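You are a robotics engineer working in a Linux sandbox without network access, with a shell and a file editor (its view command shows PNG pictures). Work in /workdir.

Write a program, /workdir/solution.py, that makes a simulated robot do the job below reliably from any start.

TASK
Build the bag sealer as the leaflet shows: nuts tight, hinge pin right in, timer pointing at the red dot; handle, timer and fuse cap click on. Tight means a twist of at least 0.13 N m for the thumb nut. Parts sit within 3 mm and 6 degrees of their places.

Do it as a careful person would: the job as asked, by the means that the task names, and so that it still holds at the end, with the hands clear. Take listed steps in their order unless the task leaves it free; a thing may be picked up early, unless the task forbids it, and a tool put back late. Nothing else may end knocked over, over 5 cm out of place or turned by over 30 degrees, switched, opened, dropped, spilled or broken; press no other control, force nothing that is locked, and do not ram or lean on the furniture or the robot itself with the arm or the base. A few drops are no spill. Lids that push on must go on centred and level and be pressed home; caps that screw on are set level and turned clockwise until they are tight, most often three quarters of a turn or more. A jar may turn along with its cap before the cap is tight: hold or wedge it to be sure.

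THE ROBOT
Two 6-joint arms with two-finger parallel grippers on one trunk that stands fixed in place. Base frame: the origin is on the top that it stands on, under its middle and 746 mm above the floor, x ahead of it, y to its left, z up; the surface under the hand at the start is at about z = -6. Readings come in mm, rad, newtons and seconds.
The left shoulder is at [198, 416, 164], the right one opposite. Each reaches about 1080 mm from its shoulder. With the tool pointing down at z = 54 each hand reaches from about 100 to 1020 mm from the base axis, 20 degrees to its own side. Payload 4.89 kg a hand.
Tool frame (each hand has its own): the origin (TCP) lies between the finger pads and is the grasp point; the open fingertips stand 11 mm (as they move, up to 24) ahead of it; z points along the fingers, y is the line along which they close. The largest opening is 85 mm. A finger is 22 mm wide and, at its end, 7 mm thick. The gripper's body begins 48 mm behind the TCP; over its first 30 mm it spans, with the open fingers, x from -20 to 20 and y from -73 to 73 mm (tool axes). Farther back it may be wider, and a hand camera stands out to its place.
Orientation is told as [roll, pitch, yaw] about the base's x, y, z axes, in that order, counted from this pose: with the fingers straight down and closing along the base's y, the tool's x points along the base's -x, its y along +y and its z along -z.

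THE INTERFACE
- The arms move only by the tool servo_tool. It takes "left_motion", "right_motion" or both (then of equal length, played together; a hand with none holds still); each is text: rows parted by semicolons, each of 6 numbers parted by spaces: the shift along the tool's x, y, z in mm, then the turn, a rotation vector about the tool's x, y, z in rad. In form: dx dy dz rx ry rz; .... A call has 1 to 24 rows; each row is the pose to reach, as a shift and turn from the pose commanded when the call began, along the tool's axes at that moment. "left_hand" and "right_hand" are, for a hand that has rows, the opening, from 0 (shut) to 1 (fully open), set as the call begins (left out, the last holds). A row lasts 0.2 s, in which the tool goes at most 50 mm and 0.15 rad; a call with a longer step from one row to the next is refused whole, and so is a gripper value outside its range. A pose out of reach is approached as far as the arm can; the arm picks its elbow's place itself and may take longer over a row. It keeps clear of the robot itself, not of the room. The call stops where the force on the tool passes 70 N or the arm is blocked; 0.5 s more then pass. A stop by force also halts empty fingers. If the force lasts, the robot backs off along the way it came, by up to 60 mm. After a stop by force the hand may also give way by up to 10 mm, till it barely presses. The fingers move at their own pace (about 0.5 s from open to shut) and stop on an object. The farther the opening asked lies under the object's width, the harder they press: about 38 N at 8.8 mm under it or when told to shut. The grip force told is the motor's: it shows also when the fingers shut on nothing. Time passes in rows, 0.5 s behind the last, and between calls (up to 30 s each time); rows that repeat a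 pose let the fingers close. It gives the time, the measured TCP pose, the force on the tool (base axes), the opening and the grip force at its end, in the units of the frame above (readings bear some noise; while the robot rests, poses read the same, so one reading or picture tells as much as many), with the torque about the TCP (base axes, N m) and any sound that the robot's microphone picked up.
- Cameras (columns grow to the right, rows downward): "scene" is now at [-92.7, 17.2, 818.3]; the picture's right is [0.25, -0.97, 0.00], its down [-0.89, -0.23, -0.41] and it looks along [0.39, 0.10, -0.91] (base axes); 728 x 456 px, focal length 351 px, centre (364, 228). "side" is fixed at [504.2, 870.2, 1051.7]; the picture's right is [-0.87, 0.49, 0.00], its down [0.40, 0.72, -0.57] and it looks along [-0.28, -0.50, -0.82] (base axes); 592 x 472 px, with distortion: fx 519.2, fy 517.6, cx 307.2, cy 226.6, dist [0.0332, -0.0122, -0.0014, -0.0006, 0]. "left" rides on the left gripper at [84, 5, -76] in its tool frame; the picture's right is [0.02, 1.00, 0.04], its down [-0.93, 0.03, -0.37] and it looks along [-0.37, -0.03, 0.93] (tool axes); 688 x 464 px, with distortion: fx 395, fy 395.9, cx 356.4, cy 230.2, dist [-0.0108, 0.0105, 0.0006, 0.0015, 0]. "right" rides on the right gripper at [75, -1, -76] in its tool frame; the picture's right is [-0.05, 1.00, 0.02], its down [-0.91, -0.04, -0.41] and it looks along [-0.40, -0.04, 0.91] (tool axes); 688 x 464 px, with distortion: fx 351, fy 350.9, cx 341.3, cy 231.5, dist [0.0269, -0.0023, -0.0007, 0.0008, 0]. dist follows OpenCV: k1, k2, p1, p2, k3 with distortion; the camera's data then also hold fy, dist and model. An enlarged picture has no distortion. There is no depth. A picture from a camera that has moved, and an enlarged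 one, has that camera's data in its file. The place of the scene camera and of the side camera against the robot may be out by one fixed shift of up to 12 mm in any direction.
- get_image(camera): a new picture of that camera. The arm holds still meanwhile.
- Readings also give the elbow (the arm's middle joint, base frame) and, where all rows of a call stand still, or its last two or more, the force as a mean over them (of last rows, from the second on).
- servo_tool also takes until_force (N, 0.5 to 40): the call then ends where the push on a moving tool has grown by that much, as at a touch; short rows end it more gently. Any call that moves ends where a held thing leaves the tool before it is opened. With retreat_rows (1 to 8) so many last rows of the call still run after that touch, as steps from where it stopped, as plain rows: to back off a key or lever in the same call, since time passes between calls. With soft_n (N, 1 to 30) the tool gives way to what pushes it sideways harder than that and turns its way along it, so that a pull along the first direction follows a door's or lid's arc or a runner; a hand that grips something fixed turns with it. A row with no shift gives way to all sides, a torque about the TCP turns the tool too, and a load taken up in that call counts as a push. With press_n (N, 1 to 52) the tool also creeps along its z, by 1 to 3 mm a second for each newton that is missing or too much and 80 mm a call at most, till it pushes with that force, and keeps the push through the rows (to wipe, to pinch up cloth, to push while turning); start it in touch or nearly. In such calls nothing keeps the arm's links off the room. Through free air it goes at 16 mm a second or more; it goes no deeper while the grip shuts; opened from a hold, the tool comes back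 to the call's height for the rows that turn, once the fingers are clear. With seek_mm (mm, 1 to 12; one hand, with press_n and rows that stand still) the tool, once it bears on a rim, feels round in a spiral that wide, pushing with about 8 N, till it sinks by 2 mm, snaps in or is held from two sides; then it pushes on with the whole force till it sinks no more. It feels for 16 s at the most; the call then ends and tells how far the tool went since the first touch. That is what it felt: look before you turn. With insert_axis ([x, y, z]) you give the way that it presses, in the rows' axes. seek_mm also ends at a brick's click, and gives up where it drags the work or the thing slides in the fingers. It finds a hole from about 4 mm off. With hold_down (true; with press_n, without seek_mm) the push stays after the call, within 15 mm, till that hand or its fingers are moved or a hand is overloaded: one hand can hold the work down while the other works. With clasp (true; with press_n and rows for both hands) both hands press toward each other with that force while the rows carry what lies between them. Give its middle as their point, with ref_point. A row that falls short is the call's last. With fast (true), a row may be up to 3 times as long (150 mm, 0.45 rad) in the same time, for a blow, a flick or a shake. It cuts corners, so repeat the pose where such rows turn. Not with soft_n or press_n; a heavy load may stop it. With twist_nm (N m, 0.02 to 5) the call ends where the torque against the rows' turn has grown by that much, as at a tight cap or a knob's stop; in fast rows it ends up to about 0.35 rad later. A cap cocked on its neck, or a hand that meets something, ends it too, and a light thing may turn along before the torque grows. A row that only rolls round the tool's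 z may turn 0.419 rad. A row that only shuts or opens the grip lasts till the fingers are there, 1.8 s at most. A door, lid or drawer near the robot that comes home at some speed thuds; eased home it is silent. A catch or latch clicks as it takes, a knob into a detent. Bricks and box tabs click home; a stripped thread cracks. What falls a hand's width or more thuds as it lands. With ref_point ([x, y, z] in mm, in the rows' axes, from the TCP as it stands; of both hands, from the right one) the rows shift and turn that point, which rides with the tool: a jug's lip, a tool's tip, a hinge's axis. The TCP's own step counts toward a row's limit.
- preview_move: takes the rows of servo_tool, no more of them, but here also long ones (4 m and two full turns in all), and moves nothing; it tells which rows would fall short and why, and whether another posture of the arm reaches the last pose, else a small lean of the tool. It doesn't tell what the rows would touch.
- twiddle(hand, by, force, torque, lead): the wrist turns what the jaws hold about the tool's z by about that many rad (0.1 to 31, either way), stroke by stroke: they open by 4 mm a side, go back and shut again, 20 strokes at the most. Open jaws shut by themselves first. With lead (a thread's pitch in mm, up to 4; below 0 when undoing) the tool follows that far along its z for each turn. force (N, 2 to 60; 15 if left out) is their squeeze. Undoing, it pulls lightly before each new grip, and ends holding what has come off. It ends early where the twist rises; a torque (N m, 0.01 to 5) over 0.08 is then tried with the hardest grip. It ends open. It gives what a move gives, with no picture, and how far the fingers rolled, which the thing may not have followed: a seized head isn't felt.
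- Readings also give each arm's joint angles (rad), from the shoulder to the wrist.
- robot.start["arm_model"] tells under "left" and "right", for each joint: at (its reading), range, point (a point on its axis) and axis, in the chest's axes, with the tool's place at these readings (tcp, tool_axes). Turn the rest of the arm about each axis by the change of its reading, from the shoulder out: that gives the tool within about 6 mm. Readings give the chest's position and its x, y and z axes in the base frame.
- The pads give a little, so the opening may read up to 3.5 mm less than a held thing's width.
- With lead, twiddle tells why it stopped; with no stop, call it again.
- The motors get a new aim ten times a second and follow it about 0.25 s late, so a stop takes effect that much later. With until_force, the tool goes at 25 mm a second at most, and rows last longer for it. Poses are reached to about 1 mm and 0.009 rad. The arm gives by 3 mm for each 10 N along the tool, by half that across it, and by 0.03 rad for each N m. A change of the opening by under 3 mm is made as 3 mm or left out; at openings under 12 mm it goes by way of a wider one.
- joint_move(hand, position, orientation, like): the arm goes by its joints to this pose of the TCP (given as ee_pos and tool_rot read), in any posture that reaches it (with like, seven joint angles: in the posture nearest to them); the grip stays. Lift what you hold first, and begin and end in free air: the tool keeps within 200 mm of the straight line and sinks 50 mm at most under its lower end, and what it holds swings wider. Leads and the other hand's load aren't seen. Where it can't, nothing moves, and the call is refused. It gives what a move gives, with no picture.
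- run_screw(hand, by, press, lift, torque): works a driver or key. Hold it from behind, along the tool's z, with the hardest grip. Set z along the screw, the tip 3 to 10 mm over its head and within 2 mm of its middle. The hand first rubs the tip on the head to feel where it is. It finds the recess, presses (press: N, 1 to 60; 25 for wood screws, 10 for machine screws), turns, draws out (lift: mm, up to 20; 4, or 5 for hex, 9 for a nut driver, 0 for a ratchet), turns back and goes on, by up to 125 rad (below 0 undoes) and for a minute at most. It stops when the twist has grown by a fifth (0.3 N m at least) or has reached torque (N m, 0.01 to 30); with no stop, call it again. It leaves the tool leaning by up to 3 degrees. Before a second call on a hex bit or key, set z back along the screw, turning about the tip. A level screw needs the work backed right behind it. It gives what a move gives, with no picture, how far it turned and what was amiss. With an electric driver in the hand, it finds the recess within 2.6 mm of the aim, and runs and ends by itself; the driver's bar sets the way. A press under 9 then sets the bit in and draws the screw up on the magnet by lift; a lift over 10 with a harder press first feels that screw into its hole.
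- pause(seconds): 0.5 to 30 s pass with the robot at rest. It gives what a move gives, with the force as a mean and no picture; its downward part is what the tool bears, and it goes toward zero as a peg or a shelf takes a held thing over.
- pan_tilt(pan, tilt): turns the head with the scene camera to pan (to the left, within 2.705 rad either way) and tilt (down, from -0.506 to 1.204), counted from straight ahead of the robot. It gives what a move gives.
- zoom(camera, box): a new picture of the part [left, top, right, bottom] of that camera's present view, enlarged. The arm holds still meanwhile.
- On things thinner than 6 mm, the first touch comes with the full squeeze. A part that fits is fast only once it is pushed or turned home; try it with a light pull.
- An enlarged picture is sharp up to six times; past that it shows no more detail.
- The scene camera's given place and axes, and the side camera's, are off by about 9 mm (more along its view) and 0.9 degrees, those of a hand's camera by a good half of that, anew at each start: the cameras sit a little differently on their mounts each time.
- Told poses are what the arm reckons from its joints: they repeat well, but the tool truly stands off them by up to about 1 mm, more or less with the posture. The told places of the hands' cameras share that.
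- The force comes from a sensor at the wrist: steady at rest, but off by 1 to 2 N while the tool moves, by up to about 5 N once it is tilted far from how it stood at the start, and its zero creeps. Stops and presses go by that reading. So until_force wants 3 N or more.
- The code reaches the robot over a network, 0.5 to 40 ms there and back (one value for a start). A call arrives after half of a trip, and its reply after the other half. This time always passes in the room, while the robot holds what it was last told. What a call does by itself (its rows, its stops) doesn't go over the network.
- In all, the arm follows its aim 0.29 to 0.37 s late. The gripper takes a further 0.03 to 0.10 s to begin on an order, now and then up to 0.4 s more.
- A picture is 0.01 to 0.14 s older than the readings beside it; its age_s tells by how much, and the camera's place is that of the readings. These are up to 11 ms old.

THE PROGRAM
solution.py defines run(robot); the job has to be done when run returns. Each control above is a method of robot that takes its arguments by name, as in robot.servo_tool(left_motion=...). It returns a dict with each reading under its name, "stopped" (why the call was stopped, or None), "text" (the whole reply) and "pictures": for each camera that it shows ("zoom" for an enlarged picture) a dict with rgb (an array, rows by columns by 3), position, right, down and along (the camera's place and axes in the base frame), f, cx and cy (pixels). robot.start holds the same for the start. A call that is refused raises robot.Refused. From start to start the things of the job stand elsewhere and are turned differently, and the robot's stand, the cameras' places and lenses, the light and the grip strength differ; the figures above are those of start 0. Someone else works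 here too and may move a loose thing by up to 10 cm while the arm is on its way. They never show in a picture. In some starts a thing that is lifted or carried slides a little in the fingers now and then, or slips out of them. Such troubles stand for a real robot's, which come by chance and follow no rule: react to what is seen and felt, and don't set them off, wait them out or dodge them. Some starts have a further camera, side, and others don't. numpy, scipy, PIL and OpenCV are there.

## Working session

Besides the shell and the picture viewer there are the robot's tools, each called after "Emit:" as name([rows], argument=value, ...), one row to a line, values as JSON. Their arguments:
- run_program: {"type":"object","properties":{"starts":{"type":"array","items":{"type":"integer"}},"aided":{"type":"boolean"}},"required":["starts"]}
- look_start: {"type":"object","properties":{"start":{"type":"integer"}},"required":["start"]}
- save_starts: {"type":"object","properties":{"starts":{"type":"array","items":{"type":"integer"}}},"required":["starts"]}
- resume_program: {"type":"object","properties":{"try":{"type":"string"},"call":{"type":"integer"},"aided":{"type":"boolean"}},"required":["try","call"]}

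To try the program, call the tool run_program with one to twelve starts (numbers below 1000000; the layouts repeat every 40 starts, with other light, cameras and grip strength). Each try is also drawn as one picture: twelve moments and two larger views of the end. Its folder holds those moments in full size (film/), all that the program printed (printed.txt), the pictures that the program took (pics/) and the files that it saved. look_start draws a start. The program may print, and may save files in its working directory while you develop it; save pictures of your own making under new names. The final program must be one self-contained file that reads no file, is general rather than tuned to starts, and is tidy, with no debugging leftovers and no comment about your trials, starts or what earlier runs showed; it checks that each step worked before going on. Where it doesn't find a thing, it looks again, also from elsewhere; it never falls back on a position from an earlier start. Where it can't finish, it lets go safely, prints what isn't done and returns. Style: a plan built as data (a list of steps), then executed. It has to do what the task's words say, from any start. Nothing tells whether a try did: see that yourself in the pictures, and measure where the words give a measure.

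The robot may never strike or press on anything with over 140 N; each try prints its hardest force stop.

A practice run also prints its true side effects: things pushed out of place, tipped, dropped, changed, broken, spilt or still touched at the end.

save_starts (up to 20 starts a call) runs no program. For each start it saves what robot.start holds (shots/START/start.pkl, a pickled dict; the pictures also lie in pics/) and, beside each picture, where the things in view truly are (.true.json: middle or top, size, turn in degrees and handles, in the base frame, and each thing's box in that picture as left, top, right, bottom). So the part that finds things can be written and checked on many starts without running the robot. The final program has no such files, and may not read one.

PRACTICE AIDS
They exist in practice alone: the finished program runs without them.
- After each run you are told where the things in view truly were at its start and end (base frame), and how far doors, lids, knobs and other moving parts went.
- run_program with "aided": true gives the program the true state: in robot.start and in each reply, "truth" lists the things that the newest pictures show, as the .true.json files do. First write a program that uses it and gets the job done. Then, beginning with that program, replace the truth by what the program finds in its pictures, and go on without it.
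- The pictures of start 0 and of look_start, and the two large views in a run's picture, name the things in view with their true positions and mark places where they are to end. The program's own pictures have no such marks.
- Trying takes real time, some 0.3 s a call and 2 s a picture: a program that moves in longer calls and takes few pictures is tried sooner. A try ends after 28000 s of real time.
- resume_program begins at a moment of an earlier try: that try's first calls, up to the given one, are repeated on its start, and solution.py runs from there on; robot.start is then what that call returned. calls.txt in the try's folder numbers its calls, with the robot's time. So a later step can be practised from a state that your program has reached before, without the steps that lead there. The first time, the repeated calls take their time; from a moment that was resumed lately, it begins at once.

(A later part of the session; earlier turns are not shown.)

```bash
cd /workdir && cat src/j_grasp.py
```

```text
# ---------------------------------------------------------------- choosing a grasp

MOST_LEAN = 1.15


def load_of(kind, hold):
    balls = kind.shape.balls()
    return np.c_[apply(hold, balls[:, :3]), balls[:, 3]]


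def posture_cost(rig, hand, poses, load=None):
    """How awkward it is for the arm to go through these poses; the first is the one that it works in."""
    ease = rig.ease(hand, poses, load) if lean(poses[0]) < MOST_LEAN else -1
    if ease < 4:
        return np.inf
    joints = joints_for(hand, poses[0])
    strain = 8 * max(0.9 - joints[2], joints[2] - 2.4, 0) + 60 * max(joints[0] - 0.95, 0) + 0.4 * joints[5] ** 2
    return 5 * lean(poses[0]) + 0.2 * max(35 - ease, 0) + strain


def crowding_cost(clear):
    return np.inf if clear < -1.5 else max(4 - clear, 0) + 12 * max(1 - clear, 0)


def seating(bench, step, hand, hold, width, limit=np.inf, twins=None):
    """The best way to bring the part to its seat in this hold: (cost, twin, how far short of it to let go)."""
    kind, seat = bench.kinds[step.name], bench.seat(step)
    things = [(bench.shape, bench.body)] + [(p.kind.shape, bench.pose(p)) for p in bench.parts if p.carrier == "body"]
    fingers = np.vstack([hand_points(round(width)), hand_points(opened(width, 6))])
    best = (limit, None, None)
    for twin in twins or kind.twins:
        goal, short = seat @ twin @ inverse(hold), 0.0
        while lean(goal) < MOST_LEAN and short < step.safe * bench.scale and 5 * lean(goal) + 0.4 * short < best[0]:
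            clear = clearance(apply(shift(*short * seat[:3, 2]) @ goal, fingers), things, 2)
            if clear >= 1:
                hover = raised(shift(*(step.entry + step.margin) * seat[:3, 2]) @ goal, 45)
                cost = posture_cost(bench.rig, hand, [goal, hover], load_of(kind, hold)) + 0.4 * short + 2 - clear
                best = min(best, (cost, twin, short), key=lambda way: way[0])
                break
            short += 1.3 - clear
    return best


EXCHANGES = [level((x, y, z), yaw) for z in (170, 250) for x in (330, 250, 410) for y in (0, 120, -120)
             for yaw in np.arange(12) * PI / 6]


def handing(bench, step, hand, hold, width, limit=np.inf):
    """The best way to pass a long part to the other hand for seating: (cost, the part's pose then, that hand's choice)."""
    rig, kind, taker, own = bench.rig, bench.kinds[step.name], OTHER[hand], inverse(hold)
    best = (limit, None, None)
    for grasp in kind.grasps:
        apart, other = grasp.pose[0, 3] - own[0, 3], inverse(grasp.pose)
        if kind.round or grasp.pose[0, 0] * apart < 50 or own[0, 0] * apart > 0 or grasp.pose[:3, 2] @ own[:3, 2] > 0.5:
            continue
        onward = grasp.cost + seating(bench, step, taker, other, grasp.width, best[0])[0]
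        tilt = swung(shift(*-kind.shape.middle), np.zeros(3), grasp.pose[:3, 2] + own[:3, 2], -EZ)
        for place in EXCHANGES:
            giving, taking = place @ tilt @ own, place @ tilt @ grasp.pose
            if onward + 8.5 < best[0] and mirrored(hand, giving)[1, 2] > 0:
                cost = onward + posture_cost(rig, hand, [giving, giving @ shift(z=-70)], load_of(kind, hold))
                if cost + 4 < best[0]:
                    cost += posture_cost(rig, taker, [taking, taking @ shift(z=-70)])
                    links = [rig.sweep(side, [pose])[:sum(LINK_BALLS)] for side, pose in ((hand, giving), (taker, taking))]
                    if cost < best[0] and ball_gap(*links) > 30:
                        best = cost, place @ tilt, Choice(cost, taker, other, grasp.width, opened(grasp.width, 12))
    return best


def bare_places(bench, kind):
    """Level poses on the table that are well away from the body, the boards and the robot's feet, the handiest first."""
    rig = bench.rig
    leaflet = np.c_[apply(rig.leaflet, [(90, y, 0) for y in (-140, 0, 140)]), np.full(3, 110)]
    taken = np.vstack([*bench.boards, rig.clutter, leaflet, MAST[0]] + [(*ARM_FOOT * (1, side, 0), 110) for side in (-1, 1)])
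    points = apply(rig.table, plan_grid((-660, -130), (-560, 561), 40, 0)).reshape(-1, 3)
    places = []
    for yaw in np.arange(12) * PI / 6:
        covered = points[:, None] + np.linspace(-1, 1, 5)[:, None] * kind.shape.corners[:, 0].max() * heading(yaw)
        room = (norm(covered[:, :, None, :2] - taken[:, :2]) - taken[:, 3]).min((1, 2))
        costs = np.maximum(90 - room, 0) + 0.12 * norm(points - place_of(bench.body)) + 8 * rig.dice.random(len(points))
        places += [(costs[index], level(points[index], yaw)) for index in np.argsort(costs)[:15] if room[index] > 12]
    return [place for _, place in sorted(places, key=lambda place: place[0])]


def laying(kind, hold):
    """The best way to lay a held part down, upright if that can be: (cost, its pose on a level place)."""
    side = unit(-hold[2, :3] * (kind.round, 1, 0) + 1e-6 * EY)
    for cost, up in ((0, EZ), (25, side), (70, -EZ)):
        pose = inverse(frame(kind.shape.middle, np.roll(up, 1) if kind.round else EX, up))
        if lean(pose @ inverse(hold)) < MOST_LEAN:
            break
    return cost + 5 * lean(pose @ inverse(hold)), raised(pose, -apply(pose, kind.shape.corners)[:, 2].min())


def takings(bench, part):
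    """The ways to close the fingers on a loose part, cheapest first: (cost, grasp, the part in the tool's frame)."""
    pose, kind = bench.pose(part), part.kind
    floor = apply(pose, kind.shape.corners)[:, 2].min()
    floor -= 0.2 if kind.round or floor < bench.height + 12.5 else 5
    spins = [turn(np.arctan2(pose[2, 1], pose[2, 0]) * EZ) @ spin for spin in SPINS] if kind.round else [np.eye(4)]
    ways = []
    for grasp, spin in itertools.product(kind.grasps, spins):
        goal = pose @ spin @ grasp.pose
        if goal[2, 2] < -np.cos(MOST_LEAN) and abs(goal[2, 1]) < 0.3 and (
                apply(goal, hand_points(round(grasp.width)))[:, 2].min() > floor + 1):
            tried = sum((goal[:3, 1] @ other[:3, 1]) ** 2 * np.exp(-norm(offset(goal, other)[:3]) / 8) for other in part.shunned)
            ways.append((grasp.cost + 5 * lean(goal) + 12 * tried, grasp, inverse(spin @ grasp.pose)))
    return sorted(ways, key=lambda way: way[0])


@dataclass
class Choice:
    cost: float
    hand: str = None
    hold: np.ndarray = None     # the part in the tool's frame
    width: float = 0.0
    opening: int = 0


def finger_room(goal, width, things):
    """The cost of getting the fingers round a part among these things, and the opening to come with."""
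    options = []
    for opening, cost in ((opened(width, 9), 0), (opened(width, 5), 2)):
        points = np.vstack([hand_points(round(width)), hand_points(opening), hand_points(opening) - 18 * EZ])
        options.append((cost + crowding_cost(clearance(apply(goal, points), things)), opening))
    return min(options)


def choose(bench, part, onward):
    """The best hand and grasp for a loose part; onward(hand, hold, width, limit) is the cost of what is to follow."""
    best, things, known = Choice(500.0), bench.things(but=part), {}
    for (cost, grasp, hold), hand in itertools.product(takings(bench, part), HANDS):
        if cost > best.cost - 2:
            break
        goal, limit = bench.pose(part) @ inverse(hold), best.cost - cost
        if known.get((hand, grasp), 0) > limit - 0.5:
            continue
        cost += posture_cost(bench.rig, hand, [goal, goal @ shift(z=-55), raised(goal, 90)]) - 5 * lean(goal)
        if cost < best.cost - 0.5:
            later = known.get((hand, grasp)) or onward(hand, hold, grasp.width, limit)[0]
            known[hand, grasp] = later if part.kind.spins else 0
            cost += later
        if cost < best.cost - 0.5:
            crowding, opening = finger_room(goal, grasp.width, things)
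            best = min(best, Choice(cost + crowding, hand, hold, grasp.width, opening), key=lambda choice: choice.cost)
    return best


# ---------------------------------------------------------------- taking a part

def pick(bench, part, choice):
    """Look at the part closely from two sides, take it from the table or from the other hand, and lift it."""
    rig, hand, kind, pose, giver = bench.rig, choice.hand, part.kind, bench.pose(part), part.carrier
    goal, middle = pose @ inverse(choice.hold), apply(pose, part.kind.shape.middle)
    near, avoid = goal @ shift(z=-55), rig.balls(giver) if giver in HANDS else FAR_AWAY
    asides = [turned_about(goal @ shift(-15, 0, -back), middle, angle * goal[:3, axis])
              for axis, angle in ((0, 0.5), (0, -0.5), (1, 0.4), (1, -0.4), (0, 0.25), (0, -0.25), (0, 0)) for back in (100, 60)]
    aside = next((aside for aside in asides if rig.ease(hand, [aside, near]) > 10 and rig.route(hand, aside, avoid)[0] >= 0
                  and clearance(apply(aside, hand_points(60)), bench.things(), 8) >= 8), near)
    rig.travel(hand, aside, 60, then=[near, goal], alone=giver in HANDS)
    views = close_ups(bench, hand, kind, pose, 10)
    rig.move(hand, near, settle=1)
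    views += close_ups(bench, hand, kind, pose, 8)
    fit = fit_part(kind, pose, views, bench.things(but=part), sag=part.sag)
    log("pick fit", fit.score, fit.weakest, fit.count, offset(pose, fit.pose) * (1, 1, 1, 57, 57, 57), "z", fit.pose[2, 3] - bench.height, "sag", fit.sag)  # DEV
    if fit.score < 0.45 or fit.weakest < 0.25:
        if giver not in HANDS:
            bench.forget(part)
        raise Trouble("it is no longer where it was seen")
    part.sag = fit.sag
    bench.put(part, with_pointer(kind, fit.pose, views))
    if norm(offset(pose, bench.pose(part)) * (1, 1, 1, 25, 25, 25)) > 5:
        raise Trouble("it lies otherwise than it seemed")
    goal = bench.pose(part) @ inverse(choice.hold)
    over = tip_depth(choice.width) - apply(choice.hold, kind.shape.corners)[:, 2].min() + 3
    rig.move(hand, goal @ shift(z=-over), choice.opening)
    rig.land(hand, goal @ shift(z=-over), apply(goal, (0, 0, 20)), (0.4, 0.4, 0.35, 0.004, 0.004, 0.004))
    part.shunned.append(goal)
    if rig.push(hand, over * goal[:3, 2], 4.5, 4.0) > 1.3:
        rig.move(hand, near)
        raise Trouble("the fingers met something beside it")
    gap = rig.grip(hand, choice.width - kind.squeeze)
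    if not -4.5 < gap - choice.width < 2.0:
        rig.release(hand)
        raise Trouble(f"the fingers closed to {gap:.1f} mm, not to {choice.width:.1f}")
    bench.put(part, bench.pose(part), hand)
    part.tries = 0
    if giver in HANDS:
        rig.release(giver, 70)
    if rig.push(hand, 36 * EZ, 9, 9.0) > 8:
        let_go(bench, part)
        raise Trouble("it does not come up")


def let_go(bench, part, carrier="table"):
    hand = part.carrier
    bench.put(part, bench.pose(part), carrier)
    bench.rig.release(hand)


def set_down(bench, part, step=None):
    """Lay the held part on a bare place of the table, if possible so that it can be taken from there for the step."""
    rig, hand, kind = bench.rig, part.carrier, part.kind
    poses = (place @ laying(kind, part.local)[1] for place in bare_places(bench, kind))
    poses = list(itertools.islice((pose for pose in poses if posture_cost(
        rig, hand, [raised(pose, height) @ inverse(part.local) for height in (0, 90)], rig.loads[hand]) < 15), 40))
    if not poses:
        raise Trouble(f"there is no place to set the {kind.name} down")
    pose = next((pose for pose in poses[::2] if step is None
                 or choose(bench, Part(kind, pose), partial(seating, bench, step)).cost < 70), poses[0])
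    log("handing down", place_of(pose), pose[:3, 2])  # DEV
    rig.travel(hand, raised(pose, 30) @ inverse(part.local), then=[pose @ inverse(part.local)])
    rig.push(hand, -36 * EZ, 4, 2.0)
    rig.move(hand, raised(rig.pose(hand), 1.2))
    let_go(bench, part)


def lying_over(bench, part):
    """Another loose part that lies across this one, if there is any."""
    outline = apply(bench.pose(part), part.kind.shape.edges(1000 * EZ, 4)[0])
    above = np.vstack([outline + height * EZ for height in (6, 14, 22, 30)])
    return next((other for other in bench.parts if other is not part and other.carrier == "table"
                 and clearance(above, [(other.kind.shape, bench.pose(other))]) < -1), None)


def fetch(bench, part, step):
    """Pick the part up: so that it can be seated, else passed on, else laid down in a better way."""
    upper = lying_over(bench, part)
    purposes = [] if upper else [partial(seating, bench, step), partial(handing, bench, step)]
    part = upper or part
    for onward in purposes + [lambda hand, hold, *_: laying(part.kind, hold)]:
        choice = choose(bench, part, onward)
        log("choice", part.kind.name, choice.cost, choice.hand, choice.opening, None if choice.hold is None else (apply(inverse(choice.hold), (0, 0, tip_depth(choice.width))), choice.hold[2, :3]))  # DEV
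        if choice.hand:
            pick(bench, part, choice)
            return set_down(bench, part) if upper else None
    raise Trouble(f"neither hand can get at the {part.kind.name}")
```

```bash
cd /workdir && cat src/k_fit.py src/l_secure.py src/y_plan.py
```

```text
# ---------------------------------------------------------------- watching the work with both cameras

def watch(bench, hand, kind, pose, poses):
    """Put the other hand's camera where it sees the part at this pose from another side than the working hand's."""
    rig, watcher = bench.rig, OTHER[hand]
    needed, foci = rig.sweep(hand, [rig.pose(hand), *poses]), apply(pose, kind.foci)
    points = (foci[:, None] + circle(3 * EZ, EZ, 9, 6)[0]).reshape(-1, 3)
    blinds, bulk = [(finger_shape(rig.gap(hand), 0), poses[0]), (bench.shape, bench.body)], rig.bulk(hand, joints_for(hand, poses[0]))
    centre, own_eye = foci.mean(0), place_of(poses[0] @ rig.mount(hand))
    options = []
    for view in [rig.pose(watcher)] + [rig.aimed(watcher, centre, distance, yaw, pitch) for distance in (230, 300, 400)
                                       for yaw in np.arange(16) * PI / 8 for pitch in (-0.3, -0.55)]:
        joints, eye = joints_for(watcher, view), place_of(view @ rig.mount(watcher))
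        if joints is not None:
            seen = rig.frames(watcher, view, points) & in_sight(eye, points, blinds + [(finger_shape(FULL_GAP, 4), view)], bulk)
            spread = norm(np.cross(unit(eye - centre), unit(own_eye - centre)))
            effort = np.abs(joints - rig.joints(watcher)).max()
            options.append((seen.mean() * min(spread, 0.85) - norm(eye - centre) / 1500 - 0.04 * effort - 0.05 * (effort > 0.02), view))
    for _, view in sorted(options, key=lambda option: -option[0]):
        if rig.ease(watcher, [view]) > 12 and ball_gap(rig.balls(watcher, joints_for(watcher, view)), needed) > 32:
            clear, way, _ = rig.route(watcher, view, rig.balls(hand))
            if clear >= 0:
                rig.follow(watcher, way, FULL_GAP, settle=1)
                return
    rig.make_way(watcher, needed)


def both_views(bench, hand, part):
    """Close-ups of a part on or over the body by both cameras, which the body itself brings into agreement."""
    rig, views = bench.rig, []
    bench.body[2, 3] = bench.height
    for eye, slack in ((OTHER[hand], (3, 3, 1, 0.002, 0.002, 0.02)), (hand, (0.6, 0.6, 0.25, 0, 0, 0.0007))):
        if not rig.frames(eye, rig.pose(eye), apply(bench.pose(part), [part.kind.shape.middle])).all():
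            continue
        own = close_ups(bench, eye, part.kind, bench.pose(part), 12) + [rig.look(eye, bench.on_body(LANDMARKS), 30)]
        fit = fit_edges(bench.shape, bench.body, own, slack, (3, 1.5, 0.8, 0.5, 0.35), 1.0, bench.things()[1:])
        log("  body", eye, fit.score, fit.count, offset(bench.body, fit.pose) * (1, 1, 1, 57, 57, 57))  # DEV
        if fit.score < 0.45 and fit.count > 150:
            bench.body = find_body(bench, OTHER[hand])
            bench.refresh()
            raise Trouble("the body no longer stands where it stood")
        if eye == hand:
            bench.body = fit.pose
        else:
            moved, play = offset(bench.body, fit.pose) * (1, 1, 0, 0, 0, 1), np.array([0.8, 0.8, 0, 0, 0, 0.0025])
            bench.body = nudged(bench.body, moved - np.clip(moved, -play, play))
        for view in own:
            view.pose = bench.body @ inverse(fit.pose) @ view.pose
        views += own
    return views


def measure(bench, hand, part, guesses=()):
    """See where the part is, in the fingers or on the body: as expected, as a guess has it, or slid or tipped from there."""
    kind, views = part.kind, both_views(bench, hand, part)
    pose, tool, blinds = bench.pose(part), bench.rig.pose(hand), bench.things(but=part)
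    sags = (0, 4, 7) if kind.shape.limp else (0,)
    fit = best_fit([fit_part(kind, start, views, blinds, sag=sag) for start in (pose, *guesses) for sag in sags])
    if fit.score < 0.6 or fit.weakest < 0.4:
        log("  poor", fit.score, fit.weakest, fit.count)  # DEV
        starts = [shift(*slide * tool[:3, axis]) @ pose for axis in (0, 2) for slide in (-12, -6, 6, 12)]
        starts += [turned_about(pose, apply(tool, (0, 0, 15)), swing / kind.shape.radius * tool[:3, 1]) for swing in (-16, -8, 8, 16)]
        fit = best_fit([fit] + [fit_part(kind, start, views, blinds, (6, 4, 2, 1, 0.5), fit.sag) for start in starts])
    axes = bench.rig.pose(hand)[:3, :3]  # DEV
    log("  part", fit.score, fit.weakest, fit.count, np.r_[offset(pose, fit.pose)[:3] @ axes, 57 * offset(pose, fit.pose)[3:] @ axes], fit.sag)  # DEV
    if fit.score < 0.35:
        if part.carrier not in HANDS:
            bench.forget(part)
        raise Trouble("it does not show where it should be")
    part.sag = fit.sag
    bench.put(part, with_pointer(kind, fit.pose, views))


def misfit(bench, part, step):
    """How the part stands off its seat: how far sideways and how high at the worst of its foci, and by what turn."""
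    local = inverse(bench.seat(step)) @ bench.pose(part)
    twin = max(part.kind.twins, key=lambda twin: np.trace(inverse(twin) @ local))
    shifts = apply(local, sagged(part.kind.foci, part.sag)) - apply(twin, part.kind.foci)
    angles = turn_of(local @ inverse(twin)) * (1, 1, not part.kind.spins)
    log("  misfit", shifts.ravel(), np.degrees(angles))  # DEV
    return norm(shifts[:, :2]).max(), shifts[:, 2].max(), angles


def inspect(bench, part, step):
    """Look how a part that has been let go sits; it may have sunk toward its seat."""
    rig, seat, pose = bench.rig, bench.seat(step), bench.pose(part)
    middle = apply(pose, part.kind.shape.middle)
    if part.hand is None or norm(place_of(rig.pose(part.hand)) - middle) > 100:
        part.hand = look_down(bench, middle, 200)
        watch(bench, part.hand, part.kind, pose, [rig.pose(part.hand)])
    high = (middle - apply(seat, part.kind.shape.middle)) @ seat[:3, 2]
    measure(bench, part.hand, part, [shift(*-sunk * seat[:3, 2]) @ pose for sunk in np.arange(high, 2, -4)])
    return misfit(bench, part, step)


# ---------------------------------------------------------------- setting a part in

FINE, FINE_ROUND = (0.22, 0.22, 0.6, 0.003, 0.003, 0.0018), (0.25, 0.25, 0.35, 0.006, 0.006, 0.006)
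OVER_ALL = 112.0        # a height that clears all of the body


def set_in(bench, part, step, twin):
    """Carry the held part to its seat, line it up by sight, lower it till it bears or the fingers must stop, and let go."""
    rig, hand, kind = bench.rig, part.carrier, part.kind
    part.hand = hand

    def seated(height):
        return bench.seat(step) @ shift(z=height) @ twin

    def tool(height):
        return seated(height) @ inverse(part.local)

    def height():
        return (place_of(rig.pose(hand)) - place_of(tool(0))) @ axis

    def lower(goal):
        return rig.push(hand, (goal - height()) * axis, 5) if height() > goal + 0.7 else 0.0

    entry, axis = step.entry * bench.scale, bench.seat(step)[:3, 2]
    hover = entry + step.margin
    rig.travel(hand, raised(tool(hover), max(bench.on_body(OVER_ALL * EZ)[2] - seated(hover)[2, 3], 20)), then=[tool(0)], settle=0)
    watch(bench, hand, kind, seated(hover), [tool(hover), tool(0), raised(tool(0), 70)])
    measure(bench, hand, part)
    rig.move(hand, tool(hover + max(part.sag, 0)), stride=12, settle=1)
    measure(bench, hand, part)
    hover += max(part.sag, 0)
    short = seating(bench, step, hand, part.local, rig.gap(hand), twins=[twin])[2]
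    if short is None:
        raise Trouble("it has slid in the fingers")
    rig.land(hand, tool(hover), place_of(seated(hover)), FINE_ROUND if kind.round else FINE)
    if kind.shape.limp:
        lower(entry + part.sag - 2)
        rig.wiggle(hand, -2 * axis)
    if lower(short) > 2.5 and height() > step.bears + 2.5:
        log("STUCK", step.name, height())  # DEV
        rig.wiggle(hand, -1.2 * axis)
        if lower(short) > 2.5 and height() > step.bears + 2.5:
            stuck = height()
            rig.move(hand, tool(hover), stride=8)
            raise Trouble(f"it bears {stuck:.0f} mm short of its seat")
    log("SET IN", step.name, "short", short, "height", height())  # DEV
    if step.push:
        rig.bear(hand, -axis, step.push, lambda: rig.clicks > 0 or height() < short + 1)
        log("PUSHED", height(), rig.clicks)  # DEV
    if step.slide:
        rig.push(hand, step.slide * bench.body[:3, 0], 4, 1.2)
    let_go(bench, part, "body")


def deliver(bench, part, step):
    """Seat the held part; if its grip does not allow that or has failed twice, pass it on or lay it down."""
    rig, hand = bench.rig, part.carrier
    part.tries += 1
    if part.tries <= 3:
        twin = seating(bench, step, hand, part.local, rig.gap(hand))[1]
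        if twin is not None:
            return set_in(bench, part, step, twin)
        _, pose, choice = handing(bench, step, hand, part.local, rig.gap(hand))
        log("handing", None if pose is None else (place_of(pose), yaw_of(pose), choice.cost))  # DEV
        if choice:
            giving = pose @ inverse(part.local)
            rig.travel(hand, giving, then=[giving @ shift(z=-70)])
            return pick(bench, part, choice)
    set_down(bench, part, step)
# ---------------------------------------------------------------- making a part fast

def reach(bench, part, poses, gap, turns=(0,)):
    """Bring a hand to 25 mm over the handiest of these tool poses, from which it must be free to make the turns."""
    rig, things = bench.rig, bench.things(but=part)
    options = []
    for hand, pose in itertools.product(HANDS, poses):
        work = [pose @ turn(angle * EZ) for angle in turns]
        cost = posture_cost(rig, hand, work) + crowding_cost(clearance(apply(raised(pose, 1), hand_points(gap)), things))
        if cost < np.inf:
            options.append((cost + 3 * np.abs(joints_for(hand, pose) - rig.joints(hand)).max() + 4 * (hand != part.hand), hand, work))
    if not options:
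        raise Trouble("neither hand can get at it on the body")
    _, part.hand, work = min(options, key=lambda option: option[0])
    here, over = rig.pose(part.hand), raised(work[0], 25)
    if norm(offset(here, over) * (1, 1, 0, 60, 60, 20)) < 15:
        rig.make_way(OTHER[part.hand], rig.sweep(part.hand, [over, *work]))
        rig.move(part.hand, over, gap, settle=2)
    else:
        rig.travel(part.hand, over, gap, then=work)
    return work[0]


def press(bench, part, point, force, done=lambda height: False):
    """Press straight down on the point with shut fingers; tells how high over it they bear."""
    rig = bench.rig
    pose = reach(bench, part, [tool_pose(point + tip_depth(0) * EZ, yaw_of(bench.body) + yaw) for yaw in np.arange(12) * PI / 6], 0)

    def height():
        return rig.pose(part.hand)[2, 3] - pose[2, 3]

    rig.land(part.hand, raised(pose, 25), point, (0.4, 0.4, 2, 0.01, 0.01, 0.1))
    rig.push(part.hand, -28 * EZ, 6, 3.0)
    rig.bear(part.hand, -EZ, force, lambda: height() < -3 or done(height()))
    borne = height()
    log("PRESS", force, borne, rig.clicks)  # DEV
    rig.move(part.hand, raised(pose, 32), stride=16)
    return borne


def require(bench, part, holds, complaint):
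    """A part that does not sit as it should counts as loose again, to be taken off and set anew."""
    if not holds:
        bench.put(part, bench.pose(part), "table")
        raise Trouble(complaint)


def bed(bench, part, step):
    """See that a long part lies flat in its place; where there is doubt, press its ends down and feel their height."""
    aside, high, _ = inspect(bench, part, step)
    if aside > 2 or high > 1.3 or part.kind.shape.limp:
        require(bench, part, aside < 6, f"it lies {aside:.0f} mm beside its place")
        ends = apply(bench.seat(step), bench.scale * np.array(step.top) * [(1, 1, 1), (-1, 1, 1)])
        high = max(press(bench, part, end, 10) for end in ends)
        require(bench, part, high < 1.6, f"an end stands {high:.1f} mm high")
        aside, high, _ = inspect(bench, part, step)
        require(bench, part, aside < 3 and high < 3, f"it lies {aside:.1f} mm aside and {high:.1f} mm high")


def screw(bench, part, step):
    """Run the nut down its stud till the twist tells that it is tight."""
    rig, width = bench.rig, part.kind.grasps[0].width
    aside, high, _ = inspect(bench, part, step)
    require(bench, part, aside < 2.5 and high < step.bears + 3, "it does not sit on its stud")
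    place = apply(bench.seat(step), (0, 0, 4.2 + tip_depth(width)))
    pose = reach(bench, part, [tool_pose(place, yaw) for yaw in np.arange(24) * PI / 12], opened(width, 10), np.linspace(0, 2.7, 7))
    for _ in range(8):
        rig.land(part.hand, pose, place_of(bench.seat(step)), (0.35, 0.35, 0.6, 0.006, 0.006, 0.1))
        reply = rig.call("twiddle", hand=part.hand, by=10.4, force=20, torque=NUT_TORQUE, lead=0.8)
        rig.aims[part.hand] = rig.pose(part.hand)
        log("TW", reply["stopped"], rig.joints(part.hand)[5])  # DEV
        if reply["stopped"] or "\nstopped" in reply["text"]:
            break
    rig.grip(part.hand, opened(width, 12))
    rig.move(part.hand, raised(rig.aims[part.hand], 35), stride=12)
    high = inspect(bench, part, step)[1]
    if "torque asked" not in reply["text"] or high > 2:
        raise Trouble(f"it is not tight, and stands {high:.1f} mm high")


def sink(bench, part, step):
    """Press the fuse down into its holder."""
    aside, high, angles = inspect(bench, part, step)
    require(bench, part, aside < 2.5 and norm(angles) < 0.2, "it does not stand in its holder")
    top = apply(bench.seat(step), bench.scale * np.array(step.top))
    for force in (36, 48, 56):
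        high = press(bench, part, top, force, lambda height: height < 0.5)
        bench.put(part, raised(bench.seat(step), high))
        if high < 1.5:
            return
    log("FUSE HIGH", high)  # DEV


def click(bench, part, step):
    """Press the part on till it clicks."""
    rig = bench.rig
    aside, high, angles = inspect(bench, part, step)
    if rig.clicks <= 0 or high > 1.5:
        require(bench, part, aside < 2.5 and norm(angles[:2]) < 0.2 and abs(angles[2]) < 0.06, "it is not set on straight")
        top = apply(bench.seat(step), bench.scale * np.array(step.top))
        press(bench, part, top, 60, lambda height: rig.clicks > 0 and height < 1.2)
        aside, high, angles = inspect(bench, part, step)
    if rig.clicks <= 0 or high > 2:
        raise Trouble(f"it has not clicked on, and stands {high:.1f} mm high")
    require(bench, part, aside < 2.5 and norm(angles) < 0.09, "it has clicked on askew")


def drive(bench, part, step):
    """Push the pin right in with the side of the shut fingers."""
    rig = bench.rig
    aside, out, _ = inspect(bench, part, step)
    require(bench, part, aside < 3, "it does not stick in its hole")
    if out > 0.8:
        seat = bench.seat(step)
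        place = apply(seat, bench.scale * np.array(step.top) + (0, 0, 11 + out + 5)) + (tip_depth(0) - 7) * EZ
        yaw = np.arctan2(seat[1, 2], seat[0, 2])
        pose = reach(bench, part, [tool_pose(place, yaw), tool_pose(place, yaw + PI)], 0)
        rig.move(part.hand, pose, stride=12)
        rig.push(part.hand, -(out + 7) * seat[:3, 2], 5, 1.0)
        rig.follow(part.hand, [pose, raised(pose, 35)])
        out = inspect(bench, part, step)[1]
    if out > 1.5:
        raise Trouble(f"it stands {out:.1f} mm out")
# ---------------------------------------------------------------- the plan

NUT_TORQUE = 0.2        # N m; the task asks for 0.13 at least
MOST_MOVES = 24         # for one step


@dataclass(eq=False)
class Step:
    name: str
    seat: np.ndarray        # the part's pose on the body, or on the part named by on; it goes in against its z axis
    secure: object          # what makes it fast and checks it, once it is let go
    top: tuple              # where it may be pressed
    entry: float            # at this height over its seat it first meets what takes it
    safe: float             # up to this height it may be let go
    bears: float = 0.0      # at this height it stops unless it is pushed or turned
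    margin: float = 4.0     # how far over the entry it is lined up
    push: float = 0.0       # N with which it is pushed on while in the fingers
    slide: float = 0.0      # how far it is slid along the body, up to a stop
    on: str = None


PLAN = [
    Step("insulating bar", shift(-24, 20, 51), bed, (80, 0, 12), entry=7, safe=6.3, margin=7),
    Step("heating strip", shift(-24, 20, 63), bed, (84, 0, 1), entry=7, safe=5.5),
    Step("non-stick cover", shift(-24, 20, 58), bed, (72, 0, 7), entry=17, safe=8, margin=5),
    *[Step("clamp strip", shift(-24, y, 59), bed, (54, 0, 6), entry=16, safe=13) for y in (-5, 45)],
    *[Step("thumb nut", shift(x, y, 65), screw, (0, 0, 12), entry=10, safe=7, bears=5) for x, y in STUDS],
    Step("ceramic fuse", shift(-127, -44, 58), sink, (0, 0, 32), entry=17, safe=12, bears=15, push=22),
    Step("fuse cap", shift(-127, -44, 70), click, (0, 0, 24), entry=20, safe=10, bears=9, margin=10, push=18),
    Step("timer knob", level((-24, -39, 59), PI), click, (0, 0, 17), entry=11.2, safe=7, bears=1.5),
    Step("pressure arm", shift(-4.3, 20, 66), bed, (85, 0, 32), entry=36, safe=4, slide=3),
    Step("hinge pin", frame((125, 41.5, 87), EZ, -EY), drive, (0, 0, 52), entry=38, safe=12),
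    Step("arm handle", shift(-111.5, 0, 32), click, (0, 0, 32), entry=12, safe=7, bears=1, push=18, on="pressure arm"),
]


def find(bench, step):
    """A loose part of the step's kind. One that has fallen right into its place counts as set in."""
    if bench.missing(step.name):
        search(bench, [step.name])
    loose = [part for part in bench.parts if part.kind.name == step.name and part.carrier == "table"]
    if not loose:
        raise Trouble("it was not found")
    part = min(loose, key=lambda part: misfit(bench, part, step)[0])
    aside, high, angles = misfit(bench, part, step)
    if aside < 2 and high < step.safe and norm(angles) < 0.1:
        bench.put(part, bench.pose(part), "body")
    return part


def recover(bench, troubles):
    """Note what has been lost from the fingers; when troubles keep coming, begin afresh from waiting postures."""
    rig = bench.rig
    for hand in HANDS:
        if bench.held(hand) and not rig.holds(hand):
            bench.forget(bench.held(hand))
    if troubles > 1:
        for hand in HANDS:
            with suppress(Trouble):
                rig.withdraw(hand)


def carry_out(bench, step):
    """Do whatever the state of the step's part calls for next, till it is fast; tells whether that was reached."""
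    part, troubles = None, []
    bench.rig.clicks = 0
    for _ in range(MOST_MOVES):
        try:
            stray = next((held for held in map(bench.held, HANDS) if held and held is not part), None)
            if stray:
                set_down(bench, stray)
            elif part not in bench.parts:
                part = find(bench, step)
            elif part.carrier == "table":
                fetch(bench, part, step)
            elif part.carrier in HANDS:
                deliver(bench, part, step)
            else:
                step.secure(bench, part, step)
                return True
        except Trouble as trouble:
            print(f"{step.name}: {trouble}")
            troubles.append(str(trouble))
            recover(bench, len(troubles))
            if troubles.count(troubles[-1]) > (6 if part in bench.parts else 2):
                break
    return False


def clear_hands(rig, bench):
    """Lay down whatever is still held, and take both hands away from the work."""
    for hand in HANDS:
        with suppress(Trouble):
            if bench and bench.held(hand):
                set_down(bench, bench.held(hand))
        with suppress(Trouble):
            rig.withdraw(hand)


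def run(robot):
    rig, bench, steps = Rig(robot), None, list(PLAN)
    try:
        TAG[0] = "cal"  # DEV
        bench = set_up(rig)
        TAG[0] = "survey"; _G.update(body=bench.body.copy(), scale=bench.scale, table=rig.table, leaflet=rig.leaflet)  # DEV
        search(bench, LOOKS)
        bench.boards.append(rig.clutter)
        log("MISSING", [n for n in LOOKS if bench.missing(n)]); _B.append(bench)  # DEV
        while steps and carry_out(bench, steps[0]):
            steps.pop(0)
    except Trouble as trouble:
        print(trouble)
    clear_hands(rig, bench)
    print("Not done: " + ", ".join(step.name for step in steps) if steps else "The bag sealer is built.")
```

```bash
cd /workdir/runs && ls | tail -20; for d in 013_*; do echo "== $d"; ls $d | tr '\n' ' '; echo; grep -E "FUSE HIGH|PRESS|PUSHED|STUCK|^TW|PRINT" $d/log.txt | cut -c1-120 | tr '\n' '|' | cut -c1-2200; echo; done
```

```text
012_start130
012_start132
012_start133
012_start138
012_start139
012_start145
012_start148
012_start159
013_start11
013_start130
013_start14
013_start145
013_start159
013_start17
013_start24
013_start28
013_start3
013_start5
013_start6
013_start7
== 013_start11
calls.txt film film.png log.txt meta.pkl pics printed.txt solution.py 
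PRINT heating strip: the fingers closed to 0.0 mm, not to 5.2|PRESS 10 0.696 0|PRESS 10 0.896 0|TW None -0.944|TW None -0.927|TW None -0.935|TW the twist at the wrist rose to the torque asked for -1.948|TW None -1.077|TW None -1.084|TW None -1.073|TW the twist at the wrist rose to the torque asked for -0.241|TW None -0.607|TW None -0.604|TW None -0.607|TW the twist at the wrist rose to the torque asked for -1.225|TW None -1.14|TW None -1.138|TW None -1.141|TW the twist at the wrist rose to the torque asked for -0.127|PRINT ceramic fuse: it has slipped out of the fingers|PUSHED 8.613 0|PRESS 36 0.054 0|PUSHED 0.232 1|PRESS 60 0.462 1|PUSHED 1.872 0|PRESS 60 -0.219 1|PRINT The bag sealer is built.|

== 013_start130
calls.txt film film.png log.txt meta.pkl pics printed.txt solution.py 
PRESS 10 0.234 0|PRESS 10 0.534 0|TW None -1.049|TW None -1.047|TW None -1.056|TW the twist at the wrist rose to the torque asked for -0.534|TW None -0.956|TW None -0.953|TW None -0.953|TW the twist at the wrist rose to the torque asked for -0.396|TW None 0.867|TW None 0.864|TW None 0.867|TW the twist at the wrist rose to the torque asked for 0.143|TW None 1.03|TW None 1.021|TW None 1.033|TW the twist at the wrist rose to the torque asked for 0.159|PUSHED 1.076 0|PRESS 36 0.469 0|PUSHED 1.542 0|PRESS 60 -0.5 1|PRINT timer knob: the left arm was stopped in row 24 (left hand): the arm was blocked (hand on something outside)|PRESS 60 0.518 1|PRINT pressure arm: it is no longer where it was seen|STUCK arm handle 8.522|PUSHED 1.122 0|PRESS 60 0.034 1|PRINT The bag sealer is built.|

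== 013_start14
log.txt pics printed.txt solution.py 

== 013_start145
calls.txt film film.png log.txt meta.pkl pics printed.txt solution.py 
PRINT heating strip: the fingers closed to 0.0 mm, not to 5.2|PRINT heating strip: the fingers closed to 0.0 mm, not to 5.2|PRESS 10 -0.231 0|PRESS 10 0.069 0|PRESS 10 0.535 0|PRESS 10 0.735 0|TW None -1.143|TW None -1.124|TW None -1.145|TW the twist at the wrist rose to the torque asked for 0.499|TW None -0.904|TW None -0.916|TW None -0.918|TW the twist at the wrist rose to the torque asked for 0.162|TW None -1.045|TW None -1.033|TW None -1.04|TW the twist at the wrist rose to the torque asked for -0.169|TW None -0.771|TW None -0.764|TW None -0.773|TW the twist at the wrist rose to the torque asked for -0.051|PRINT ceramic fuse: it is no longer where it was seen|PUSHED 2.568 0|PRESS 36 0.229 0|PRINT fuse cap: the fingers closed to 9.8 mm, not to 19.3|PRINT fuse cap: it is no longer where it was seen|PUSHED 1.448 0|PRESS 60 -0.36 1|PRINT timer knob: the fingers met something beside it|PRESS 60 0.769 1|PUSHED 1.862 0|PRESS 60 -0.128 1|PRINT The bag sealer is built.|

== 013_start159
log.txt pics printed.txt solution.py 

== 013_start17
calls.txt film film.png log.txt pics printed.txt solution.py 

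== 013_start24
calls.txt film film.png log.txt meta.pkl pics printed.txt solution.py 
PRESS 10 0.487 0|PRESS 10 0.187 0|TW None 0.867|TW None 0.86|TW None 0.871|TW the twist at the wrist rose to the torque asked for 0.838|PRINT thumb nut: the fingers met something beside it|TW None -0.178|TW None -0.176|TW None -0.173|TW the twist at the wrist rose to the torque asked for -0.077|TW None -0.649|TW None -0.635|TW None -0.639|TW the twist at the wrist rose to the torque asked for -0.71|TW None -0.965|TW None -0.976|TW None -0.976|TW the twist at the wrist rose to the torque asked for -1.045|PUSHED 0.283 0|PRESS 36 0.606 0|PUSHED 1.054 0|PRESS 60 0.078 1|PRESS 60 1.277 1|PUSHED 1.268 0|PRESS 60 -0.029 1|PRINT The bag sealer is built.|

== 013_start28
calls.txt film film.png log.txt meta.pkl pics printed.txt solution.py 
PRESS 10 -0.224 0|PRESS 10 -0.224 0|TW None -0.949|TW None -0.937|TW None -0.953|TW the twist at the wrist rose to the torque asked for 0.541|TW None -1.014|TW None -1.007|TW None -0.995|TW the twist at the wrist rose to the torque asked for 0.162|PRINT thumb nut: the fingers met something beside it|PRINT thumb nut: the fingers met something beside it|TW None -1.028|TW None -1.009|TW None -1.023|TW the twist at the wrist rose to the torque asked for 0.351|TW None -0.379|TW None -0.379|TW None -0.372|TW the twist at the wrist rose to the torque asked for -0.23|PRINT ceramic fuse: it has slipped out of the fingers|PUSHED 0.067 0|PRESS 36 -0.561 0|STUCK fuse cap 19.336|PRINT fuse cap: it bears 19 mm short of its seat|STUCK fuse cap 19.67|PRINT fuse cap: it bears 20 mm short of its seat|STUCK fuse cap 19.648|PRINT fuse cap: it bears 19 mm short of its seat|PRINT fuse cap: it has slipped out of the fingers|PUSHED 1.087 0|PRESS 60 -0.658 1|PRINT timer knob: the fingers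 met something beside it|PRINT timer knob: the fingers met something beside it|PRESS 60 0.125 1|PUSHED 1.135 0|PRESS 60 -0.815 1|PRINT The bag sealer is built.|

== 013_start3
calls.txt film film.png log.txt meta.pkl pics printed.txt solution.py 
PRESS 10 -0.008 0|PRESS 10 0.092 0|PRESS 10 0.155 0|PRESS 10 0.255 0|TW None -0.803|TW None -0.801|TW None -0.81|TW None -0.806|TW the twist at the wrist rose to the torque asked for -0.288|TW None 0.024|TW None 0.01|TW None 0.019|TW None 0.014|TW the twist at the wrist rose to the torque asked for -1.464|TW None -0.878|TW None -0.869|TW None -0.862|TW None -0.873|TW the twist at the wrist rose to the torque asked for 0.511|TW None -0.733|TW None -0.724|TW None -0.723|TW None -0.723|TW the twist at the wrist rose to the torque asked for -0.124|PUSHED 7.595 0|PRESS 36 -0.366 0|PUSHED 1.267 0|PRESS 60 -0.263 1|PRESS 60 0.843 1|STUCK arm handle 8.849|PUSHED 1.149 0|PRESS 60 -0.033 1|PRINT The bag sealer is built.|

== 013_start5
log.txt pics printed.txt solution.py 

== 013_start6
calls.txt film film.png log.txt meta.pkl pics printed.txt solution.py 
PRESS 10 0.311 0|PRESS 10 0.411 0|PRESS 10 0.92 0|PRESS 10 0.92 0|STUCK thumb nut 7.686|TW None -1.08|TW None -1.065|TW None -1.072|TW the twist at the wrist rose to the torque asked for -1.44|TW None -1.101|TW None -1.086|TW None -1.096|TW the twist at the wrist rose to the torque asked for -1.309|TW None -1.094|TW None -1.103|TW None -1.096|TW the twist at the wrist rose to the torque asked for -1.576|TW None -2.621|PRINT thumb nut: the left arm fell short of its way|PRINT thumb nut: the left arm fell short of its way|TW None 0.892|TW None 0.876|TW the twist at the wrist rose to the torque asked for 2.135|PUSHED 1.928 0|PRESS 36 -0.141 0|PUSHED 0.162 1|PRINT timer knob: it was not found|PRINT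 timer knob: it was not found|PRINT timer knob: it was not found|PRINT Not done: timer knob, pressure arm, hinge pin, arm handle|

== 013_start7
calls.txt film film.png log.txt meta.pkl pics printed.txt solution.py 
PRESS 10 0.243 0|PRESS 10 0.643 0|PRINT thumb nut: the fingers met something beside it|PRINT thumb nut: the fingers met something beside it|PRINT thumb nut: the fingers met something beside it|PRINT thumb nut: the fingers met something beside it|PRINT thumb nut: the fingers met something beside it|PRINT thumb nut: the fingers met something beside it|PRINT thumb nut: the fingers met something beside it|PRINT Not done: thumb nut, thumb nut, thumb nut, thumb nut, ceramic fuse, fuse cap, timer knob, pressure arm, hinge pin,|
```

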